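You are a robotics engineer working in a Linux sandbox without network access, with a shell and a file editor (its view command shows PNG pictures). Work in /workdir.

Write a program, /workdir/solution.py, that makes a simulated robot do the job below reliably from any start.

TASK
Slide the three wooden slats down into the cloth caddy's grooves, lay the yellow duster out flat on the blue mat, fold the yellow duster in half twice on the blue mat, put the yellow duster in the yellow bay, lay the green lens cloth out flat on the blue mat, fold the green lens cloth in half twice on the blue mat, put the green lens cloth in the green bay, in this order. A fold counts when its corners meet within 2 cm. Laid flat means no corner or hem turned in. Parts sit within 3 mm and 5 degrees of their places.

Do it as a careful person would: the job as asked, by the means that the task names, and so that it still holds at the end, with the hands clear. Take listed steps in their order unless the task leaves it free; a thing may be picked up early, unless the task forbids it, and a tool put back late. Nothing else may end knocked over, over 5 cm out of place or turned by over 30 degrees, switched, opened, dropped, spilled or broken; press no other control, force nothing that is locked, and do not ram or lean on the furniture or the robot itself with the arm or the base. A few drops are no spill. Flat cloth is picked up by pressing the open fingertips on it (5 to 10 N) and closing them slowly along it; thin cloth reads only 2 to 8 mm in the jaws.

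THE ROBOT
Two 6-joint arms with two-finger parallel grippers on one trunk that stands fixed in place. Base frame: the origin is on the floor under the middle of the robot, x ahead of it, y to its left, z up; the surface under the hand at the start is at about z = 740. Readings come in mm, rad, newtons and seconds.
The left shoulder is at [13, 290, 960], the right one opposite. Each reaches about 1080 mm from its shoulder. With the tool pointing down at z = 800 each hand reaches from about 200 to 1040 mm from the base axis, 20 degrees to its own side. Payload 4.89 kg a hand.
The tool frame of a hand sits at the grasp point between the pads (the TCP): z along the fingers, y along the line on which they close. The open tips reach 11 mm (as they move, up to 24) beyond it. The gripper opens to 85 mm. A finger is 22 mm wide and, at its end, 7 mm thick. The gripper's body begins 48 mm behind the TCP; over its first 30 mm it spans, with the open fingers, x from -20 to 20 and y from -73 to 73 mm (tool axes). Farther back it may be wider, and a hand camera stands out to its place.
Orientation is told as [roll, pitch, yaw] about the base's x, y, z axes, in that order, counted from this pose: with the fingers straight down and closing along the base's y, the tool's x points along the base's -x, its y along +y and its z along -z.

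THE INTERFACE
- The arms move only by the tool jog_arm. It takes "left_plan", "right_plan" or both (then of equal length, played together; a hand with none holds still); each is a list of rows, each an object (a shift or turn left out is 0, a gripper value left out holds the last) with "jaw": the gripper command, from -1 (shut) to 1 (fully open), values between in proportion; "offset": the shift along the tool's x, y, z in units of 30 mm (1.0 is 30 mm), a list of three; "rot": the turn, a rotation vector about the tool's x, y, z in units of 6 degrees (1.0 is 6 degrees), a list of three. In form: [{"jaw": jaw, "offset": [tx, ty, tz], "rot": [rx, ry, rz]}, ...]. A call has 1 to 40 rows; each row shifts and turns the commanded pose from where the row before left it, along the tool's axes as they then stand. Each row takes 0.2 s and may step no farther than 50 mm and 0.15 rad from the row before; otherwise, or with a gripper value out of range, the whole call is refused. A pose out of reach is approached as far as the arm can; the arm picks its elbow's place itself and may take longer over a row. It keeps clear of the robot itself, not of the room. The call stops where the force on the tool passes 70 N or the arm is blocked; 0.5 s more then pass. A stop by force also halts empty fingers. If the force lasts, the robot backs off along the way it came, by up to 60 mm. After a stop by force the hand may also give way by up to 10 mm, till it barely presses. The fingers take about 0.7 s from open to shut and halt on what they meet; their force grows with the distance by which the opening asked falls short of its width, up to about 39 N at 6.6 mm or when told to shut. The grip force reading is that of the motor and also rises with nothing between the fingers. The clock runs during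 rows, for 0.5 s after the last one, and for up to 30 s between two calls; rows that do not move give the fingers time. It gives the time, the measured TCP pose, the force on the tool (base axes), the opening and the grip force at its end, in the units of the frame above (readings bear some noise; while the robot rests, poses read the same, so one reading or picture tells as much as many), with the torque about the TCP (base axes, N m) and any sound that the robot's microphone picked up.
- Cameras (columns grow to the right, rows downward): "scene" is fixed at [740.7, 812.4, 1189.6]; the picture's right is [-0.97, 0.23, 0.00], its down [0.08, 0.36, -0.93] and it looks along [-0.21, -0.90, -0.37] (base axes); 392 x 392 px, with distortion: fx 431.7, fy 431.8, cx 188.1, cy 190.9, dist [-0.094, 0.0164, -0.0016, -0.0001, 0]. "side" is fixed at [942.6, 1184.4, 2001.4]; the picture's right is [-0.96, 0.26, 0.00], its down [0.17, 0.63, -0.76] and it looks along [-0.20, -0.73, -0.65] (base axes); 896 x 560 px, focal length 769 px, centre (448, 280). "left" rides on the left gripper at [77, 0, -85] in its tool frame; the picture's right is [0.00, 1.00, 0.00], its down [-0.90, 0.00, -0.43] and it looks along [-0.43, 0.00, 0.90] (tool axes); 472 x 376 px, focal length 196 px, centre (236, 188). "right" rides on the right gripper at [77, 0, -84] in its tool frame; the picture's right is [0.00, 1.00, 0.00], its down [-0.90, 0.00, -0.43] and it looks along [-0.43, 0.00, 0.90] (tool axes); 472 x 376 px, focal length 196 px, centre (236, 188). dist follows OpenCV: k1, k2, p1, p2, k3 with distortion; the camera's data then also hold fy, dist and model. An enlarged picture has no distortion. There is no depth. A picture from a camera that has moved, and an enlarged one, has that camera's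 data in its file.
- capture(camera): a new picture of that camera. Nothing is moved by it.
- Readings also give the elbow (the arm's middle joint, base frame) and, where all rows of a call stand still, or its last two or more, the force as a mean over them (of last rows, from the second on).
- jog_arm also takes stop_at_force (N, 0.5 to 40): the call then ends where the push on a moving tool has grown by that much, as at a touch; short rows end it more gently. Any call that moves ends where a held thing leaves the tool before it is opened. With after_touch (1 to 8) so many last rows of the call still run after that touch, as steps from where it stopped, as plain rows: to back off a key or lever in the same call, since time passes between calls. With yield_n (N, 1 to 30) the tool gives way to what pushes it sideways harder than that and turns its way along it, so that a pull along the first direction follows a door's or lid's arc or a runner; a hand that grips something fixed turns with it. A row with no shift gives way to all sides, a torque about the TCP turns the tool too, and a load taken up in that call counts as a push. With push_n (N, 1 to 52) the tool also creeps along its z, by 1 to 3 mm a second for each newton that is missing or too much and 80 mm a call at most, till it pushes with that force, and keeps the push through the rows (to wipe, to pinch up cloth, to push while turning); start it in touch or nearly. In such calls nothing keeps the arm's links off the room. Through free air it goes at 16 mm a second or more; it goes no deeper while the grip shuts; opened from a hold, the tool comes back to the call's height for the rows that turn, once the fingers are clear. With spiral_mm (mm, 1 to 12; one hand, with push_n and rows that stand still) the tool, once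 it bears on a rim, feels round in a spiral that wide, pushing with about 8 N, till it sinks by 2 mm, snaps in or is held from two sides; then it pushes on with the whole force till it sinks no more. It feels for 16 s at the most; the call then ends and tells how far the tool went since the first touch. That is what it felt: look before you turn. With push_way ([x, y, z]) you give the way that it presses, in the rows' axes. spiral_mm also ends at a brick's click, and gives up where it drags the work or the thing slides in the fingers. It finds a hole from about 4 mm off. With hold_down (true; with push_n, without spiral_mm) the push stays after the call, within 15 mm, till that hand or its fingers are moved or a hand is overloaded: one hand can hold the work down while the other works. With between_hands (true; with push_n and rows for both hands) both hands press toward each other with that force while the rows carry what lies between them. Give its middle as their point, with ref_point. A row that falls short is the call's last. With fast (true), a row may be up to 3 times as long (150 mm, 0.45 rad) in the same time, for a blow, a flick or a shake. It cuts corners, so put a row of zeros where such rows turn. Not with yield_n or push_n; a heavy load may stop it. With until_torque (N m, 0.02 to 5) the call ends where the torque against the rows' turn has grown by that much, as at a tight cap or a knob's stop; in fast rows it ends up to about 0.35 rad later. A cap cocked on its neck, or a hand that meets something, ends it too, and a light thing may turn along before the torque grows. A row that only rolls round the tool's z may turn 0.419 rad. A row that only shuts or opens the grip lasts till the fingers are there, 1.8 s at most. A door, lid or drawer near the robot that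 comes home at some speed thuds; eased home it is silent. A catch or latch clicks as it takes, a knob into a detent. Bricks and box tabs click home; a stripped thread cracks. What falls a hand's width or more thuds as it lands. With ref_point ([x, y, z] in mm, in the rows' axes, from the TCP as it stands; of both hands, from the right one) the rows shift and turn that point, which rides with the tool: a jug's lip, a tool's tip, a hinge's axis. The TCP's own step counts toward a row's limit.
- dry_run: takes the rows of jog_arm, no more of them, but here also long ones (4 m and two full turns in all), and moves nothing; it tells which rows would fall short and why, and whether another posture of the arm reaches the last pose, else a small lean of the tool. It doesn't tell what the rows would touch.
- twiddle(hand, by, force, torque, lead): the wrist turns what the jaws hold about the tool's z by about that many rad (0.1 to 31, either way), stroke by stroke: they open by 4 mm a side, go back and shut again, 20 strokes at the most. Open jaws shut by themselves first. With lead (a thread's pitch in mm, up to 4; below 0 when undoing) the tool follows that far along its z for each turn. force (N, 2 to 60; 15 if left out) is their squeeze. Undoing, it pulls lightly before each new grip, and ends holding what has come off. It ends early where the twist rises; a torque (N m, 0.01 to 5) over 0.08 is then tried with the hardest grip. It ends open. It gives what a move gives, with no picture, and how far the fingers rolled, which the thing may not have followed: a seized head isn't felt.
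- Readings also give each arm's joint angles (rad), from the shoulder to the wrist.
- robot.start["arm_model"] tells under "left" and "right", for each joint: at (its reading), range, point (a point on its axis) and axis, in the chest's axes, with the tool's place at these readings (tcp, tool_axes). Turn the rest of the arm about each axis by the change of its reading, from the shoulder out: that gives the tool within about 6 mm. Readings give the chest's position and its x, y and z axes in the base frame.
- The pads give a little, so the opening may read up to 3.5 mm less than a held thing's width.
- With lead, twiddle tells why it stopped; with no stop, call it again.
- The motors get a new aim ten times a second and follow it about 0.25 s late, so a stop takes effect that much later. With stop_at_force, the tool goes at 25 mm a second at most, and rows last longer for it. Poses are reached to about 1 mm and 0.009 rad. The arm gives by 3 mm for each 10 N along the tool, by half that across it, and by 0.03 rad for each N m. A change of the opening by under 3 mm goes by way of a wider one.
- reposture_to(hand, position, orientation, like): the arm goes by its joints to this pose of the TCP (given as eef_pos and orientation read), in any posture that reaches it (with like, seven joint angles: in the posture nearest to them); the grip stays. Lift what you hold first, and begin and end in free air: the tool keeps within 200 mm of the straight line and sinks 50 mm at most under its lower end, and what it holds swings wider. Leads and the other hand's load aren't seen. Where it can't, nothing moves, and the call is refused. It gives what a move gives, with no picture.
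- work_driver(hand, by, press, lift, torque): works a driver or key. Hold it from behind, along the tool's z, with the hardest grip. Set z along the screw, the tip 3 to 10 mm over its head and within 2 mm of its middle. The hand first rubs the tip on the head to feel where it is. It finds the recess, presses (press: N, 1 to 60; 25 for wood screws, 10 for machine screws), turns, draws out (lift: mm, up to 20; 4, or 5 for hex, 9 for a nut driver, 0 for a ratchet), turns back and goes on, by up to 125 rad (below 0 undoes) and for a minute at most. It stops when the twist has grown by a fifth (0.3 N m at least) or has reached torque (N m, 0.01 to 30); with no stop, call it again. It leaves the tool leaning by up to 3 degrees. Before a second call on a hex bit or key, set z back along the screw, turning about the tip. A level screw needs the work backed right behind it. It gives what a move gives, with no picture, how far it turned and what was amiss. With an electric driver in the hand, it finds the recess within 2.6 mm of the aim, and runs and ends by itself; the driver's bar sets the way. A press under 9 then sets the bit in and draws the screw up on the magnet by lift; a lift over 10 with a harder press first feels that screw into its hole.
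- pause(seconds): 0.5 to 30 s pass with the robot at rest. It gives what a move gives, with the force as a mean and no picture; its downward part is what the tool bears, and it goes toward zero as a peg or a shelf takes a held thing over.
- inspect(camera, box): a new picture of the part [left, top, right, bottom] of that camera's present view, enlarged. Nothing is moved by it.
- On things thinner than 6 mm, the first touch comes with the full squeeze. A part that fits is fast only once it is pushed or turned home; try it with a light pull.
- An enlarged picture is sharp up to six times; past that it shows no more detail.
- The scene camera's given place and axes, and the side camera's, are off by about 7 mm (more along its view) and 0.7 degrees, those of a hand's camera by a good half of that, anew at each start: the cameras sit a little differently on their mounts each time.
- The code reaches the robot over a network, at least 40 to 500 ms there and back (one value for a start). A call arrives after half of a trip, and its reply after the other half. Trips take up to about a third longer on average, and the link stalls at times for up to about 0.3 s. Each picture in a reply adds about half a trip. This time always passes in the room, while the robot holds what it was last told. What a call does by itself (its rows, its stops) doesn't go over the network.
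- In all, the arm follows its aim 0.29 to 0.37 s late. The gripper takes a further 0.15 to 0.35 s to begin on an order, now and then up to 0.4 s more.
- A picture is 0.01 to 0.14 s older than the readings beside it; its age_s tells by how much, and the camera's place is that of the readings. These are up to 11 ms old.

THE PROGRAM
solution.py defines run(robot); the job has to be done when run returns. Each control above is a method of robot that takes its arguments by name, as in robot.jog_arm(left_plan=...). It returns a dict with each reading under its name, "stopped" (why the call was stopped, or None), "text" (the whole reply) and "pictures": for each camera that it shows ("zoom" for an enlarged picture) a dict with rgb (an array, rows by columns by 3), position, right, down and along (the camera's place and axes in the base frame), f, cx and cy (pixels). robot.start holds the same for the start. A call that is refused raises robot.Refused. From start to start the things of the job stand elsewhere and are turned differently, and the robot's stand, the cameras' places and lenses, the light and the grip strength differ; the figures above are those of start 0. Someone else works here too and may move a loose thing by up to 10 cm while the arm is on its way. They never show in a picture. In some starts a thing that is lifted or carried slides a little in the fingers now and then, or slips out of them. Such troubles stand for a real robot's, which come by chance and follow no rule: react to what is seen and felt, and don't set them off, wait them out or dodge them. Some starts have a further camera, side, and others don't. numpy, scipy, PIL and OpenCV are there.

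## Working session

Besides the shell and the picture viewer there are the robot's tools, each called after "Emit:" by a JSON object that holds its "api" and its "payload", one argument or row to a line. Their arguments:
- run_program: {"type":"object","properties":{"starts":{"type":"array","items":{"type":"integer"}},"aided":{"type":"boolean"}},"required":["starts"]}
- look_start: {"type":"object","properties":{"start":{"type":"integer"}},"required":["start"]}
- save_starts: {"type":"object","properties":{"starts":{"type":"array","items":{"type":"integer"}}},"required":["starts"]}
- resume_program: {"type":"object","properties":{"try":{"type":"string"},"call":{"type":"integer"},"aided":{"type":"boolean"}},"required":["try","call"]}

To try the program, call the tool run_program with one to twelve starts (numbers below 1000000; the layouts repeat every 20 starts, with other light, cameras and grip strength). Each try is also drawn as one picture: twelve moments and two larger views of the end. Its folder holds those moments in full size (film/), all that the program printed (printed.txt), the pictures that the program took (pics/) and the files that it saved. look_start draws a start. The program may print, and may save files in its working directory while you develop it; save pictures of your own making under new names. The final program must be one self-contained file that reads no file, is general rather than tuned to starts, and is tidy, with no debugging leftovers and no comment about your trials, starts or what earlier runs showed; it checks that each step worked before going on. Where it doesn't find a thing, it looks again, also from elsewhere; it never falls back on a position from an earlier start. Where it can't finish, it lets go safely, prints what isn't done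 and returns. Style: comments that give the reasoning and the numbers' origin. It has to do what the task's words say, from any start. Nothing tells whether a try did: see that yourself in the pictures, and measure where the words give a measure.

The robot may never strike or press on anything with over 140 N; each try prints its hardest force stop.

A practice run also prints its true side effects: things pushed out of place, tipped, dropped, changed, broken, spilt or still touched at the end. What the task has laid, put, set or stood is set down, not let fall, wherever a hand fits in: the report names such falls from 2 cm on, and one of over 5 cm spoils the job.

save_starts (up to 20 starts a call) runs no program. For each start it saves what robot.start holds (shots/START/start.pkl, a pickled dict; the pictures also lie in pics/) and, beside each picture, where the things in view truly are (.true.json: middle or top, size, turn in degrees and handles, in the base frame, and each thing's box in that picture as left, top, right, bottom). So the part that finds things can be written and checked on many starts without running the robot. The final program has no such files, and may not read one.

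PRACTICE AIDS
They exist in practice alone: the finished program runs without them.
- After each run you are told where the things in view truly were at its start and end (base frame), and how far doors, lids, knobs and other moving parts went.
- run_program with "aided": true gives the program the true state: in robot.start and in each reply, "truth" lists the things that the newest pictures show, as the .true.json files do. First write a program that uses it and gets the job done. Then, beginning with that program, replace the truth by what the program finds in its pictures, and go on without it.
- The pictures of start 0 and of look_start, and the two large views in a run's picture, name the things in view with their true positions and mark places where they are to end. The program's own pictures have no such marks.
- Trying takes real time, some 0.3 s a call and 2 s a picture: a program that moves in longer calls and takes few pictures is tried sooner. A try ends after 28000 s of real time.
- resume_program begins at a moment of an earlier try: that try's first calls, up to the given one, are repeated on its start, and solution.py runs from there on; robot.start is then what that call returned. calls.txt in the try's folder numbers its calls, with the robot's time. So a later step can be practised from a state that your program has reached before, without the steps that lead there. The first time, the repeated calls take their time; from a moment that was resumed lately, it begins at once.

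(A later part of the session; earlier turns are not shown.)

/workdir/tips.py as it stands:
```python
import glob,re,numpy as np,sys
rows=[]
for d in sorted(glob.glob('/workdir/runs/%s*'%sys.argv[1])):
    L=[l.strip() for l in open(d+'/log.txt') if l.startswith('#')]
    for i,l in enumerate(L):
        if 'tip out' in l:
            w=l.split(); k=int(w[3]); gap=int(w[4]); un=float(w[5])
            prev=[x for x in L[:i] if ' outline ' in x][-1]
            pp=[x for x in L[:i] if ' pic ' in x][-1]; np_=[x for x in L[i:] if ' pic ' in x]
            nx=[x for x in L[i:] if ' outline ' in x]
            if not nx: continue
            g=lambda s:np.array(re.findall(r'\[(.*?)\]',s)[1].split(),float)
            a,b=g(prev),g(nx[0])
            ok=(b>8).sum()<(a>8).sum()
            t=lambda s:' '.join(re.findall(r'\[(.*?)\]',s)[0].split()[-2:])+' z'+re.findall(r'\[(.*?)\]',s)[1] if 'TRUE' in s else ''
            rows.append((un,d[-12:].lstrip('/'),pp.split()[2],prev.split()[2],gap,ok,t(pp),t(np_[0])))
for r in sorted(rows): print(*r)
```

```bash
cd /workdir; python3 tips.py 037 | cut -c1-160; cat src/a_base.py
```

```text
0.6 037_start41 13 up 13 False 369 386 z 1  1 11 10 371 386 z 1  1 11 10
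0.6 037_start56 40 down 13 False 312 354 z11  1  2  6 316 355 z11  1  2  6
0.7 037_start41 16 up 10 False 370 381 z 1  1 11 10 370 382 z 1  1 11 10
0.7 037_start41 25 up 12 True 365 386 z2 1 1 1 378 386 z2 1 1 5
0.7 037_start50 25 up 19 False 355 374 z1 1 2 3 360 374 z1 1 6 3
0.7 037_start56 10 up 15 True 375 387 z4 6 1 1 383 389 z3 7 1 2
0.7 037_start56 4 up 17 False 368 387 z1 4 3 2 371 389 z1 3 4 1
0.8 037_start41 21 up 11 False 375 388 z4 1 1 4 373 388 z4 1 1 4
0.9 037_start53 4 up 12 True 368 376 z1 1 1 1 372 375 z 1  1 13  1
0.9 037_start56 14 up 11 False 372 386 z 3 12  1  1 370 388 z2 1 1 1
0.9 037_start56 45 up 8 False 365 388 z1 1 2 5 366 388 z1 1 2 5
0.9 037_start59 24 up 9 False 353 369 z1 1 5 1 353 371 z1 1 5 1
0.9 037_start59 53 down 9 False 324 332 z 3 10  3  7 324 336 z 3 10  3  9
1.0 037_start43 7 up 12 False 373 383 z1 1 2 1 373 385 z1 1 2 1
1.0 037_start49 40 up 10 True 374 380 z 1  2 11  7 381 383 z 1  3 10  6
1.0 037_start58 38 up 11 True 363 381 z5 2 2 1 375 381 z5 3 2 1
1.0 037_start59 26 up 33 True 353 371 z1 1 5 1 345 371 z7 1 4 8
1.0 037_start59 3 up 33 False 356 381 z 1 16  1  1 359 382 z 1 16  1  1
1.1 037_start53 6 up 10 True 372 375 z 1  1 13  1 383 385 z1 1 5 5
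1.2 037_start41 56 up 15 True 363 367 z22  2  6  3 367 371 z22  5  6  3
1.2 037_start42 35 up 30 False 354 376 z14  6  2  2 358 375 z14  6  2  2
1.3 037_start41 44 up 9 True 359 385 z 1 15  4  9 368 386 z 1 15  4  5
1.3 037_start43 36 up 10 True 371 386 z1 1 2 1 380 386 z1 1 2 1
1.3 037_start58 28 up 9 True 366 382 z1 4 7 1 372 382 z10  4  7  1
1.3 037_start58 36 up 9 False 363 381 z5 3 2 1 363 381 z5 2 2 1
1.5 037_start50 23 up 9 True 350 374 z1 1 2 3 355 374 z1 1 2 3
1.6 037_start56 48 down 11 True 329 342 z10  1  5  1 333 342 z9 1 5 1
1.7 037_start43 9 up 14 False 373 385 z1 1 2 1 375 384 z1 1 2 1
1.7 037_start47 38 down 12 True 325 350 z6 4 1 7 328 350 z 6 11  1  7
1.8 037_start47 44 down 17 False 335 338 z 3 10 13  1 335 339 z 1 10 13  1
1.8 037_start53 29 up 9 False 354 391 z 1 12  3  1 356 391 z 1 12  4  1
1.9 037_start49 31 down 9 True 348 351 z13  1  1 12 349 351 z13  1  1 13
2.2 037_start41 48 up 14 False 366 382 z1 5 6 5 371 384 z1 2 6 5
2.2 037_start43 47 up 17 False 347 366 z16  1  1 13 355 368 z 6  1  1 13
2.3 037_start42 4 up 23 False 355 376 z 1 13  3  1 358 379 z3 3 1 1
2.6 037_start56 43 up 14 False 357 388 z1 1 4 6 365 388 z1 1 2 5
2.6 037_start58 25 down 14 True 298 339 z 7 11 20 10 306 340 z 7 11 23 10
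2.9 037_start41 6 down 14 False 291 312 z14 11  2  3 301 313 z 5 11 15  3
3.1 037_start47 48 down 11 True 349 357 z13 11  4  2 349 357 z13 11  4 12
3.2 037_start41 19 up 11 True 359 388 z5 1 1 4 375 388 z4 1 1 4
3.7 037_start56 7 down 14 True 328 346 z1 5 1 1 332 346 z 1 13  1  1
3.9 037_start45 14 down 10 True 324 347 z15  1  4  1 331 348 z12  1  4  1
3.9 037_start59 55 down 9 True 324 336 z 3 10  3  9 328 336 z 3 10 13  9
4.0 037_start41 51 down 12 False 324 338 z 1 10  2 10 330 337 z 1  7  2 10
4.3 037_start49 34 up 14 False 362 387 z1 1 7 2 375 390 z1 1 7 1
4.3 037_start50 2 up 16 True 372 372 z1 5 1 1 372 387 z1 1 1 1
4.5 037_start43 49 up 9 True 355 368 z 6  1  1 13 355 377 z13 10  1  1
4.6 037_start43 12 down 12 True 330 330 z11 12  1  7 332 340 z11  5  1  7
5.0 037_start49 52 up 14 True 347 388 z2 1 1 9 358 388 z2 8 1 9
5.1 037_start49 37 down 9 True 323 337 z 1 14 14  2 331 339 z 1 14  7  2
5.1 037_start56 17 down 10 True 327 342 z1 4 1 3 335 343 z 1 13  1  3
5.4 037_start49 6 up 9 True 378 386 z1 3 2 1 385 386 z1 5 2 1
5.6 037_start41 28 down 19 False 330 332 z 3  5 13 13 337 339 z 3  3 13 13
5.7 037_start41 33 down 16 False 280 297 z14  1  1 13 282 307 z 1  1  2 12
6.0 037_start47 52 down 13 False 309 336 z 3  2  1 10 322 346 z 3  1 13 10
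6.2 037_start47 41 up 15 False 360 375 z13  1  8  8 369 379 z13  1  6  6
6.7 037_start41 40 up 12 True 340 379 z 1 29  3  1 360 385 z 1 18  6  9
6.7 037_start59 29 down 12 True 334 343 z 6  7 11 11 335 345 z 6  4 10 11
7.0 037_start42 16 up 17 True 359 389 z1 9 1 2 369 389 z 1 17  1  2
7.2 037_start42 38 down 21 True 303 324 z 5 14  4  1 309 330 z 5 13  3  1
7.8 037_start49 54 up 12 True 358 388 z2 8 1 9 371 388 z 2 11  1 18
8.2 037_start43 52 down 20 True 329 354 z10  6  1 12 338 354 z10 16  1 12
8.6 037_start59 6 down 23 False 335 345 z7 4 7 1 341 349 z 3 17  1  7
9.3 037_start59 60 up 17 True 367 377 z 1  1  1 13 376 383 z10  1  1  1
10.1 037_start47 57 down 20 False 319 355 z16 11 15  1 324 357 z 4 12  9  1
11.5 037_start56 38 down 8 True 312 344 z7 1 2 6 312 354 z11  1  2  6
11.7 037_start43 33 down 12 True 320 339 z15 18 12 11 337 342 z13 21 11  1
"""Fits three slats into a caddy, then lays out, folds twice and stows two cloths.

All seeing is done with the hand cameras, which are trued up on the caddy's liners. Lengths are in
mm and angles in rad, in the base frame.
"""
import itertools
import math
import re

import cv2
import numpy as np
from scipy import ndimage, optimize
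from scipy.spatial.transform import Rotation

HANDS = ("left", "right")
DOWN = np.diag([-1.0, 1.0, -1.0])   # tool axes at orientation [0, 0, 0]
UP = np.array([0.0, 0.0, 1.0])
ROW_S = 0.2                         # a row's duration
FULL_OPEN = 85.0
SLIPPED = "left the tool"           # how the robot tells that a held thing is gone


class Trouble(Exception):
    """A step that can't be finished; the message says what is wrong."""


def unit(v):
    v = np.asarray(v, float)
    return v / max(np.linalg.norm(v), 1e-9)


def norm(v):
    return float(np.linalg.norm(v))


def at(xy, z):
    return np.array([xy[0], xy[1], z], float)


def heading(v):
    return math.atan2(v[1], v[0])


def way(angle):
    return np.array([math.cos(angle), math.sin(angle)])


def left_of(v):
    return np.array([-v[1], v[0]])


def wrap(angle, period=2 * math.pi):
    return (angle + period / 2) % period - period / 2


def turn(rotvec):
    return Rotation.from_rotvec(rotvec).as_matrix()


def rotvec_between(a, b):
    """The turn from axes a to axes b, in a's own axes."""
    return Rotation.from_matrix(a.T @ b).as_rotvec()


def tool_axes(yaw=0.0, lean=(0.0, 0.0)):
    """Fingers down, turned by yaw; the wrist then leans over toward `lean`
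    (a level vector whose length is the angle)."""
    return turn([-lean[1], lean[0], 0.0]) @ turn([0.0, 0.0, yaw]) @ DOWN


def tip_length(opening):
    """How far the fingertips reach beyond the TCP: they swing on an arc, from
    11 mm when open to 24 mm when shut (the robot's description)."""
    return 24.0 - 13.0 * (opening / FULL_OPEN) ** 2.2


SHUT_TIP = tip_length(0.0)
HALF_FINGER = 11.0
# A finger's shape, read off the hand's picture: height over the tip, half width, thickness.
FINGER_SHAPE = np.array([(0, 11, 8), (15, 11, 8), (30, 11, 8), (38, 12, 13), (45, 20, 27), (52, 20, 32), (70, 20, 45)])


def on_tips(point, axes):
    """The pose in which the shut fingertips rest at `point`; leaning, they stand on a corner."""
    return Pose(point + UP * (HALF_FINGER * abs(axes[2, 0]) + 7 * abs(axes[2, 1])) - SHUT_TIP * axes[:, 2], axes)


class Pose:
    def __init__(self, p, axes):
        self.p = np.array(p, float)
        self.axes = np.array(axes, float)

    def moved(self, shift):
        return Pose(self.p + shift, self.axes)

    def backed(self, distance):
        return self.moved(-distance * self.axes[:, 2])

    def raised(self, dz):
        return self.moved(UP * dz)

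    def at_height(self, z):
        return Pose(at(self.p, z), self.axes)

    def toward(self, other, s):
        return Pose(self.p + s * (other.p - self.p),
                    self.axes @ turn(s * rotvec_between(self.axes, other.axes)))


class Rig:
    """The robot behind absolute poses: keeps the commanded pose of each hand
    and turns paths into rows."""

    def __init__(self, robot):
        self.robot = robot
        self.reading = robot.start
        self.aim = {h: self.measured(h) for h in HANDS}
        self.gap = dict.fromkeys(HANDS, FULL_OPEN)
        self.row = 0                # the row in which the last stopped move ended
        self.mount = {h: np.zeros(6) for h in HANDS}
        self.balance = {h: np.ones(3) for h in HANDS}

    def call(self, control, **arguments):
        try:
            return getattr(self.robot, control)(**arguments)
        except self.robot.Refused as refusal:
            self.aim = {h: self.measured(h) for h in HANDS}
            raise Trouble(f"{control} was refused: {refusal}") from None

    def measured(self, hand):
        r = self.reading
        return Pose(r[hand + "_eef_pos"],
                    Rotation.from_euler("xyz", r[hand + "_orientation"]).as_matrix() @ DOWN)

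    def opening(self, hand):
        return self.reading[hand + "_opening"]

    def force(self, hand):
        r = self.reading
        return np.array(r.get(hand + "_mean force", r[hand + "_wrist_force"]), float)

    def play(self, poses, gaps=None, **options):
        """Runs through one pose (and jaw gap) per row and hand. Returns why it stopped, or None."""
        gaps = gaps or {}
        count = max(len(v) for v in list(poses.values()) + list(gaps.values()))
        for first in range(0, count, 40):
            plans = {}
            for hand in set(poses) | set(gaps):
                rows = []
                for i in range(first, min(first + 40, count)):
                    row, now = {}, self.aim[hand]
                    if hand in poses:
                        nxt = poses[hand][min(i, len(poses[hand]) - 1)]
                        row["offset"] = (now.axes.T @ (nxt.p - now.p) / 30.0).tolist()
                        row["rot"] = (rotvec_between(now.axes, nxt.axes) / math.radians(6)).tolist()
                        self.aim[hand] = nxt
                    if hand in gaps:
                        self.gap[hand] = gaps[hand][min(i, len(gaps[hand]) - 1)]
                        row["jaw"] = float(np.clip(2 * self.gap[hand] / FULL_OPEN - 1, -1, 1))
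                    rows.append(row)
                plans[hand + "_plan"] = rows
            self.reading = self.call("jog_arm", **plans, **options)
            trace(self, plans, options)  #dev
            stopped = self.reading["stopped"]
            if not stopped and "out of reach" in self.reading["text"]:
                stopped = "a pose was out of reach"
            if stopped or "push_n" in options:
                self.aim.update({h: self.measured(h) for h in set(poses) | set(gaps)})
            if stopped:
                row = re.search(r"stopped in row (\d+)", self.reading["text"])
                self.row = first + (int(row.group(1)) if row else len(rows)) - 1
                self.gap.update({h: g[min(self.row, len(g) - 1)] for h, g in gaps.items()})
                return stopped
        return None

    def move(self, goals, speed=200.0, gaps=None, still=0, **options):
        """Each hand in `goals` goes through its list of poses, the hands keeping in step.
        The last rows slow down, since the arm misses its aim in proportion to its speed.
        If a held thing slips, the move goes on; the opening tells of it afterward."""
        paths = {h: [self.aim[h]] + (g if isinstance(g, list) else [g]) for h, g in goals.items()}
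        legs = len(next(iter(paths.values()))) - 1
        step = min(speed * ROW_S, 48.0)     # a row may go 50 mm and turn 0.15 rad
        cost = [max(max(norm(p[i + 1].p - p[i].p) / step,
                        norm(rotvec_between(p[i].axes, p[i + 1].axes)) / 0.145, 1e-6)
                    for p in paths.values()) for i in range(legs)]
        marks = np.concatenate([[0.0], np.cumsum(cost)])
        ease = [0.4, 0.15] if step > 12 else []
        steps = np.array([1.0] * max(1, math.ceil(marks[-1] - sum(ease))) + ease)
        along = np.interp(np.cumsum(steps) / steps.sum() * marks[-1], marks, np.arange(legs + 1))
        legs_at = np.minimum(along.astype(int), legs - 1)
        poses = {h: [p[k].toward(p[k + 1], s - k) for k, s in zip(legs_at, along)] + [p[-1]] * still
                 for h, p in paths.items()}
        stopped = self.play(poses, {h: [g] for h, g in (gaps or {}).items()}, **options)
        if stopped and SLIPPED in stopped:
            return self.move({h: p[min(self.row, len(p) - 1):] for h, p in poses.items()}, speed, gaps, **options)
        return stopped

    def jaws(self, gaps):
        return self.play({}, {h: [g] for h, g in gaps.items()})

    def settle(self, goals, within=1.0, tries=3):
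        """Takes out what the hands are off by, in free air."""
        for _ in range(tries):
            off = [h for h, g in goals.items()
                   if norm(self.measured(h).p - g.p) > within
                   or norm(rotvec_between(self.measured(h).axes, g.axes)) > 0.005 * within]
            if not off:
                return
            for h in off:
                self.aim[h] = self.measured(h)
            self.move({h: goals[h] for h in off}, speed=40)

    def look(self, hand, box=None, fingers=False):
        """A picture of that hand's camera: the part `box` enlarged, or the whole width of it,
        with or without the rows that show the fingers."""
        if box is None:
            picture = self.call("capture", camera=hand)["pictures"][hand]
        else:
            picture = self.call("inspect", camera=hand, box=list(box))["pictures"]["zoom"]
        return View(picture, self.mount[hand], box is None and not fingers, self.balance[hand])
```

```bash
cd /workdir; grep -h RESULT runs/03[4-6]*/log.txt | sed 's/^#t=[0-9]* RESULT //' | sort -t V -k2,2 | cut -c1-140; ls runs | tail -50 | tr '\n' ' '
```

```text
T09V0 (38, 4, 14, 0.3, '') -19.5 [2.6 3.9] (2.8, 3.3) (2.8, 3.3)
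T04V0 (38, 4, 14, 0.3, '') -19.5 [6.9 5. ] (4.1, 3.1) (4.0, 3.1)
T07V0 (38, 4, 14, 0.3, '') -39 [5.7 4.4] (3.3, 3.6) (3.3, 3.4)
T05V0 (38, 4, 14, 0.3, '') 0 [4.  4.8] (1.6, 2.9) (1.6, 2.9)
T00V0 (38, 4, 14, 0.3, '') 0 [5.1 4.5] (4.5, 4.0) (4.5, 3.6)
T03V0 (38, 4, 14, 0.3, '') 19.5 [4.7 2.9] (4.0, 3.2) (4.0, 3.2)
T01V0 (38, 4, 14, 0.3, '') 39 [4. 4.] (5.1, 3.6) (4.7, 3.6)
T06V0 (38, 4, 14, 0.3, '') 39 [4.8 6.4] (6.2, 3.1) (6.2, 3.1)
T06V0 (38, 4, 14, 0.3, '') 39 [6.1 4. ] (3.5, 3.5) (3.5, 3.5)
T06V0 (38, 4, 14, 0.3, '') 39 [6.2 6. ] (4.0, 3.8) (4.0, 3.8)
T04V1 (43, 8, 14, 0.3, '') -19.5 [8.9 6.2] (3.0, 6.5) (2.3, 4.1)
T07V1 (43, 8, 14, 0.3, '') -39 [11.1  6.5] (7.9, 3.3) (7.4, 3.3)
T02V1 (43, 8, 14, 0.3, '') -39 [8.4 9.4] (2.3, 4.1) (2.3, 2.2)
T07V1 (43, 8, 14, 0.3, '') -39 [9.6 6.7] (9.0, 7.1) (8.7, 6.3)
T05V1 (43, 8, 14, 0.3, '') 0 [8.9 9.4] (4.4, 3.8) (2.2, 3.7)
T08V1 (43, 8, 14, 0.3, '') 19.5 [9.  9.9] (4.7, 3.3) (4.7, 3.3)
T06V1 (43, 8, 14, 0.3, '') 39 [ 8.  10.5] (4.0, 3.7) (4.0, 3.7)
T01V1 (43, 8, 14, 0.3, '') 39 [10.   8.5] (2.3, 3.0) (2.3, 3.0)
T02V2 (43, 4, 12, 0.001, '') -39 [7.2 6.1] (4.8, 4.1) (4.6, 4.1)
T00V2 (43, 4, 12, 0.001, '') 0 [3.5 5.6] (4.4, 3.7) (4.4, 3.7)
T00V2 (43, 4, 12, 0.001, '') 0 [4.5 4.3] (2.7, 3.2) (2.7, 3.2)
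T00V2 (43, 4, 12, 0.001, '') 0 [5.  4.5] (8.4, 3.0) (8.4, 3.0)
T05V2 (43, 4, 12, 0.001, '') 0 [5.9 5.5] (5.5, 3.0) (4.3, 3.0)
T08V2 (43, 4, 12, 0.001, '') 19.5 [4.9 5.6] (6.2, 3.0) (4.6, 3.0)
T03V2 (43, 4, 12, 0.001, '') 19.5 [4.9 6.7] (2.8, 4.0) (2.5, 3.6)
T08V2 (43, 4, 12, 0.001, '') 19.5 [5.4 4.7] (3.7, 3.2) (3.7, 3.2)
T04V3 (43, 5, 14, 0.3, 'lead') -19.5 [6.2 6.9] (8.6, 0.1) (8.7, 0.1)
T09V3 (43, 5, 14, 0.3, 'lead') -19.5 [7.2 6.1] (6.8, 1.5) (3.5, 1.5)
T09V3 (43, 5, 14, 0.3, 'lead') -19.5 [8.8 8. ] (3.7, 3.1) (3.7, 2.9)
T00V3 (43, 5, 14, 0.3, 'lead') 0 [6.1 6.6] (4.3, 3.3) (4.3, 3.3)
T00V3 (43, 5, 14, 0.3, 'lead') 0 [7. 6.] (5.2, 3.3) (5.2, 3.2)
T00V3 (43, 5, 14, 0.3, 'lead') 0 [8.5 6.5] (4.6, 4.1) (4.3, 4.1)
T03V3 (43, 5, 14, 0.3, 'lead') 19.5 [7.1 5. ] (3.7, 3.2) (3.7, 3.2)
T01V3 (43, 5, 14, 0.3, 'lead') 39 [5.8 6.8] (4.4, 3.8) (4.4, 3.8)
T01V3 (43, 5, 14, 0.3, 'lead') 39 [6.3 7.8] (2.2, 3.4) (2.2, 2.2)
T01V3 (43, 5, 14, 0.3, 'lead') 39 [6.9 7.1] (4.6, 3.4) (4.6, 3.4)
T04V4 (43, 4, 14, 0.3, '') -19.5 [5.9 4.6] (8.0, 2.5) (6.2, 2.5)
T02V4 (43, 4, 14, 0.3, '') -39 [3.5 5.1] (3.5, 4.9) (2.5, 4.9)
T02V4 (43, 4, 14, 0.3, '') -39 [4.6 5.2] (2.4, 2.4) (2.4, 2.4)
T02V4 (43, 4, 14, 0.3, '') -39 [5.3 3.3] (5.9, 3.3) (4.9, 3.3)
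T10V4 (43, 4, 14, 0.3, '') 0 [6.1 5.6] (2.7, 2.3) (2.7, 2.3)
T05V4 (43, 4, 14, 0.3, '') 0 [6.2 5.1] (7.9, 4.5) (6.9, 2.1)
T00V4 (43, 4, 14, 0.3, '') 0 [6.3 4.5] (2.2, 4.7) (2.2, 4.7)
T01V4 (43, 4, 14, 0.3, '') 39 [3.7 4.2] (6.1, 3.4) (2.8, 3.4)
T01V4 (43, 4, 14, 0.3, '') 39 [4.4 5. ] (2.2, 3.1) (2.2, 3.1)
T01V4 (43, 4, 14, 0.3, '') 39 [5.5 6.1] (4.5, 4.7) (4.5, 2.4)
T02V5 (38, 8, 14, 0.3, '') -39 [8.8 7.6] (5.9, 4.2) (4.3, 3.9)
T02V5 (38, 8, 14, 0.3, '') -39 [9.1 8.9] (4.9, 3.4) (3.5, 3.4)
T02V5 (38, 8, 14, 0.3, '') -39 [9.2 8.8] (4.4, 3.4) (4.4, 3.4)
T05V5 (38, 8, 14, 0.3, '') 0 [8.  7.7] (2.6, 3.1) (2.3, 3.1)
T00V5 (38, 8, 14, 0.3, '') 0 [8.4 8.5] (2.0, 3.8) (2.0, 3.8)
T03V5 (38, 8, 14, 0.3, '') 19.5 [10.  10.1] (2.1, 3.0) (2.1, 3.0)
T03V5 (38, 8, 14, 0.3, '') 19.5 [8.8 9.8] (2.2, 3.2) (2.2, 3.2)
T03V5 (38, 8, 14, 0.3, '') 19.5 [9. 9.] (3.8, 3.0) (3.8, 3.0)
T01V5 (38, 8, 14, 0.3, '') 39 [8.3 8.3] (1.9, 3.1) (1.9, 2.9)
T04V6 (43, 5, 14, 0.3, 'sym') -19.5 [6.  5.9] (10.5, 9.7) (10.1, 9.7)
T04V6 (43, 5, 14, 0.3, 'sym') -19.5 [6.2 6.5] (2.7, 2.7) (2.7, 2.7)
T04V6 (43, 5, 14, 0.3, 'sym') -19.5 [6.3 5.6] (9.7, 2.8) (8.2, 2.8)
T02V6 (43, 5, 14, 0.3, 'sym') -39 [6.1 5.8] (3.7, 4.1) (3.7, 4.1)
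T00V6 (43, 5, 14, 0.3, 'sym') 0 [5.9 5.7] (4.0, 2.4) (4.0, 2.4)
T03V6 (43, 5, 14, 0.3, 'sym') 19.5 [6.  6.4] (3.2, 3.0) (3.2, 3.0)
T03V6 (43, 5, 14, 0.3, 'sym') 19.5 [6.1 6.7] (4.2, 4.5) (4.2, 4.5)
T03V6 (43, 5, 14, 0.3, 'sym') 19.5 [6.2 6.1] (4.6, 3.7) (4.6, 3.1)
T01V6 (43, 5, 14, 0.3, 'sym') 39 [5.9 5.9] (2.5, 2.4) (2.5, 2.4)
T06V6 (43, 5, 14, 0.3, 'sym') 39 [6.1 6.1] (3.3, 3.0) (3.3, 3.0)
T04V7 (43, 2.5, 14, 0.15, '') -19.5 [3.4 4.1] (4.9, 3.3) (4.4, 3.3)
T04V7 (43, 2.5, 14, 0.15, '') -19.5 [3.7 3.5] (4.4, 4.0) (4.0, 4.0)
T04V7 (43, 2.5, 14, 0.15, '') -19.5 [4.8 3.6] (7.8, 3.3) (4.6, 3.3)
T02V7 (43, 2.5, 14, 0.15, '') -39 [4.  5.4] (2.3, 2.3) (2.3, 2.3)
T07V7 (43, 2.5, 14, 0.15, '') -39 [4.2 5.1] (4.1, 8.8) (4.1, 8.3)
T05V7 (43, 2.5, 14, 0.15, '') 0 [2.3 2.7] (4.4, 3.5) (3.8, 3.5)
T05V7 (43, 2.5, 14, 0.15, '') 0 [3.7 5.5] (3.9, 3.1) (3.9, 3.1)
T03V7 (43, 2.5, 14, 0.15, '') 19.5 [2.5 4.7] (3.2, 4.0) (3.2, 4.0)
T01V7 (43, 2.5, 14, 0.15, '') 39 [2.9 2.2] (5.9, 3.1) (5.9, 3.1)
T04V8 (43, 7, 13, 0.001, 'skim') -19.5 [-0.2  9.1] (8.9, 3.9) (8.9, 2.4)
T02V8 (43, 7, 13, 0.001, 'skim') -39 [0.6 8.6] (2.5, 4.4) (2.5, 2.6)
T00V8 (43, 7, 13, 0.001, 'skim') 0 [ 0.5 11.1] (3.7, 1.7) (3.7, 1.1)
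T05V8 (43, 7, 13, 0.001, 'skim') 0 [ 0.9 11.7] (11.1, 3.6) (11.1, 3.1)
T05V8 (43, 7, 13, 0.001, 'skim') 0 [ 0.9 12.7] (8.6, 3.0) (8.6, 2.4)
T05V8 (43, 7, 13, 0.001, 'skim') 0 [-0.8 12.6] (2.5, 3.1) (2.5, 2.9)
T03V8 (43, 7, 13, 0.001, 'skim') 19.5 [ 0.7 10.3] (2.9, 3.0) (2.9, 3.0)
T08V8 (43, 7, 13, 0.001, 'skim') 19.5 [0.8 7.5] (9.8, 2.8) (9.6, 2.7)
T06V8 (43, 7, 13, 0.001, 'skim') 39 [ 0.9 10.1] (5.9, 3.9) (5.9, 3.5)
032_start0 033_start1 034_start172 034_start173 034_start174 034_start175 034_start176 034_start177 034_start178 034_start179 034_start180 034_start181 034_start182 034_start183 035_start184 035_start185 035_start186 035_start187 035_start188 035_start189 035_start190 035_start191 035_start192 035_start193 035_start194 035_start195 036_start20 036_start21 036_start22 036_start23 036_start26 036_start29 036_start30 036_start33 036_start36 036_start37 036_start38 036_start39 037_start41 037_start42 037_start43 037_start45 037_start47 037_start49 037_start50 037_start53 037_start54 037_start56 037_start58 037_start59 
```

```bash
cd /workdir; cat ups2.py; python3 ups2.py 037 0 2.7; ls v
```

```text
import glob,re,sys,cv2,numpy as np
ims=[]
for d in sorted(glob.glob('runs/%s*'%sys.argv[1])):
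    L=[l.strip() for l in open(d+'/log.txt') if l.startswith('#')]
    P=[]
    for i,l in enumerate(L):
        if ' fold True' in l:
            p=[x for x in L[i+1:i+4] if 'pinched' in x]
            if p: P.append(p[0].split(']',1)[1])
    for f,p in zip(sorted(glob.glob(d+'/o*_up.png'),key=lambda f:int(re.search(r'/o(\d+)',f).group(1))),P):
        im=cv2.imread(f); h,w=im.shape[:2]; im=im[int(h*.38):int(h*.68),int(w*.3):int(w*.7)]
        im=cv2.resize(im,(400,240),interpolation=cv2.INTER_CUBIC); im=(255*(im/255.)**0.6).astype(np.uint8)
        cv2.putText(im,d[-2:]+p,(2,14),0,0.5,(255,255,255),1,cv2.LINE_AA); ims.append((float(re.findall(r'[\d.]+',p)[2]),im))
ims=[i for v,i in sorted(ims,key=lambda x:x[0]) if float(sys.argv[2])<=v<float(sys.argv[3])]
while len(ims)%4: ims.append(ims[0]*0)
cv2.imwrite('v/m.png',np.vstack([np.hstack(ims[i:i+4]) for i in range(0,len(ims),4)]))
a.png
b.png
m.png
m2.png
```

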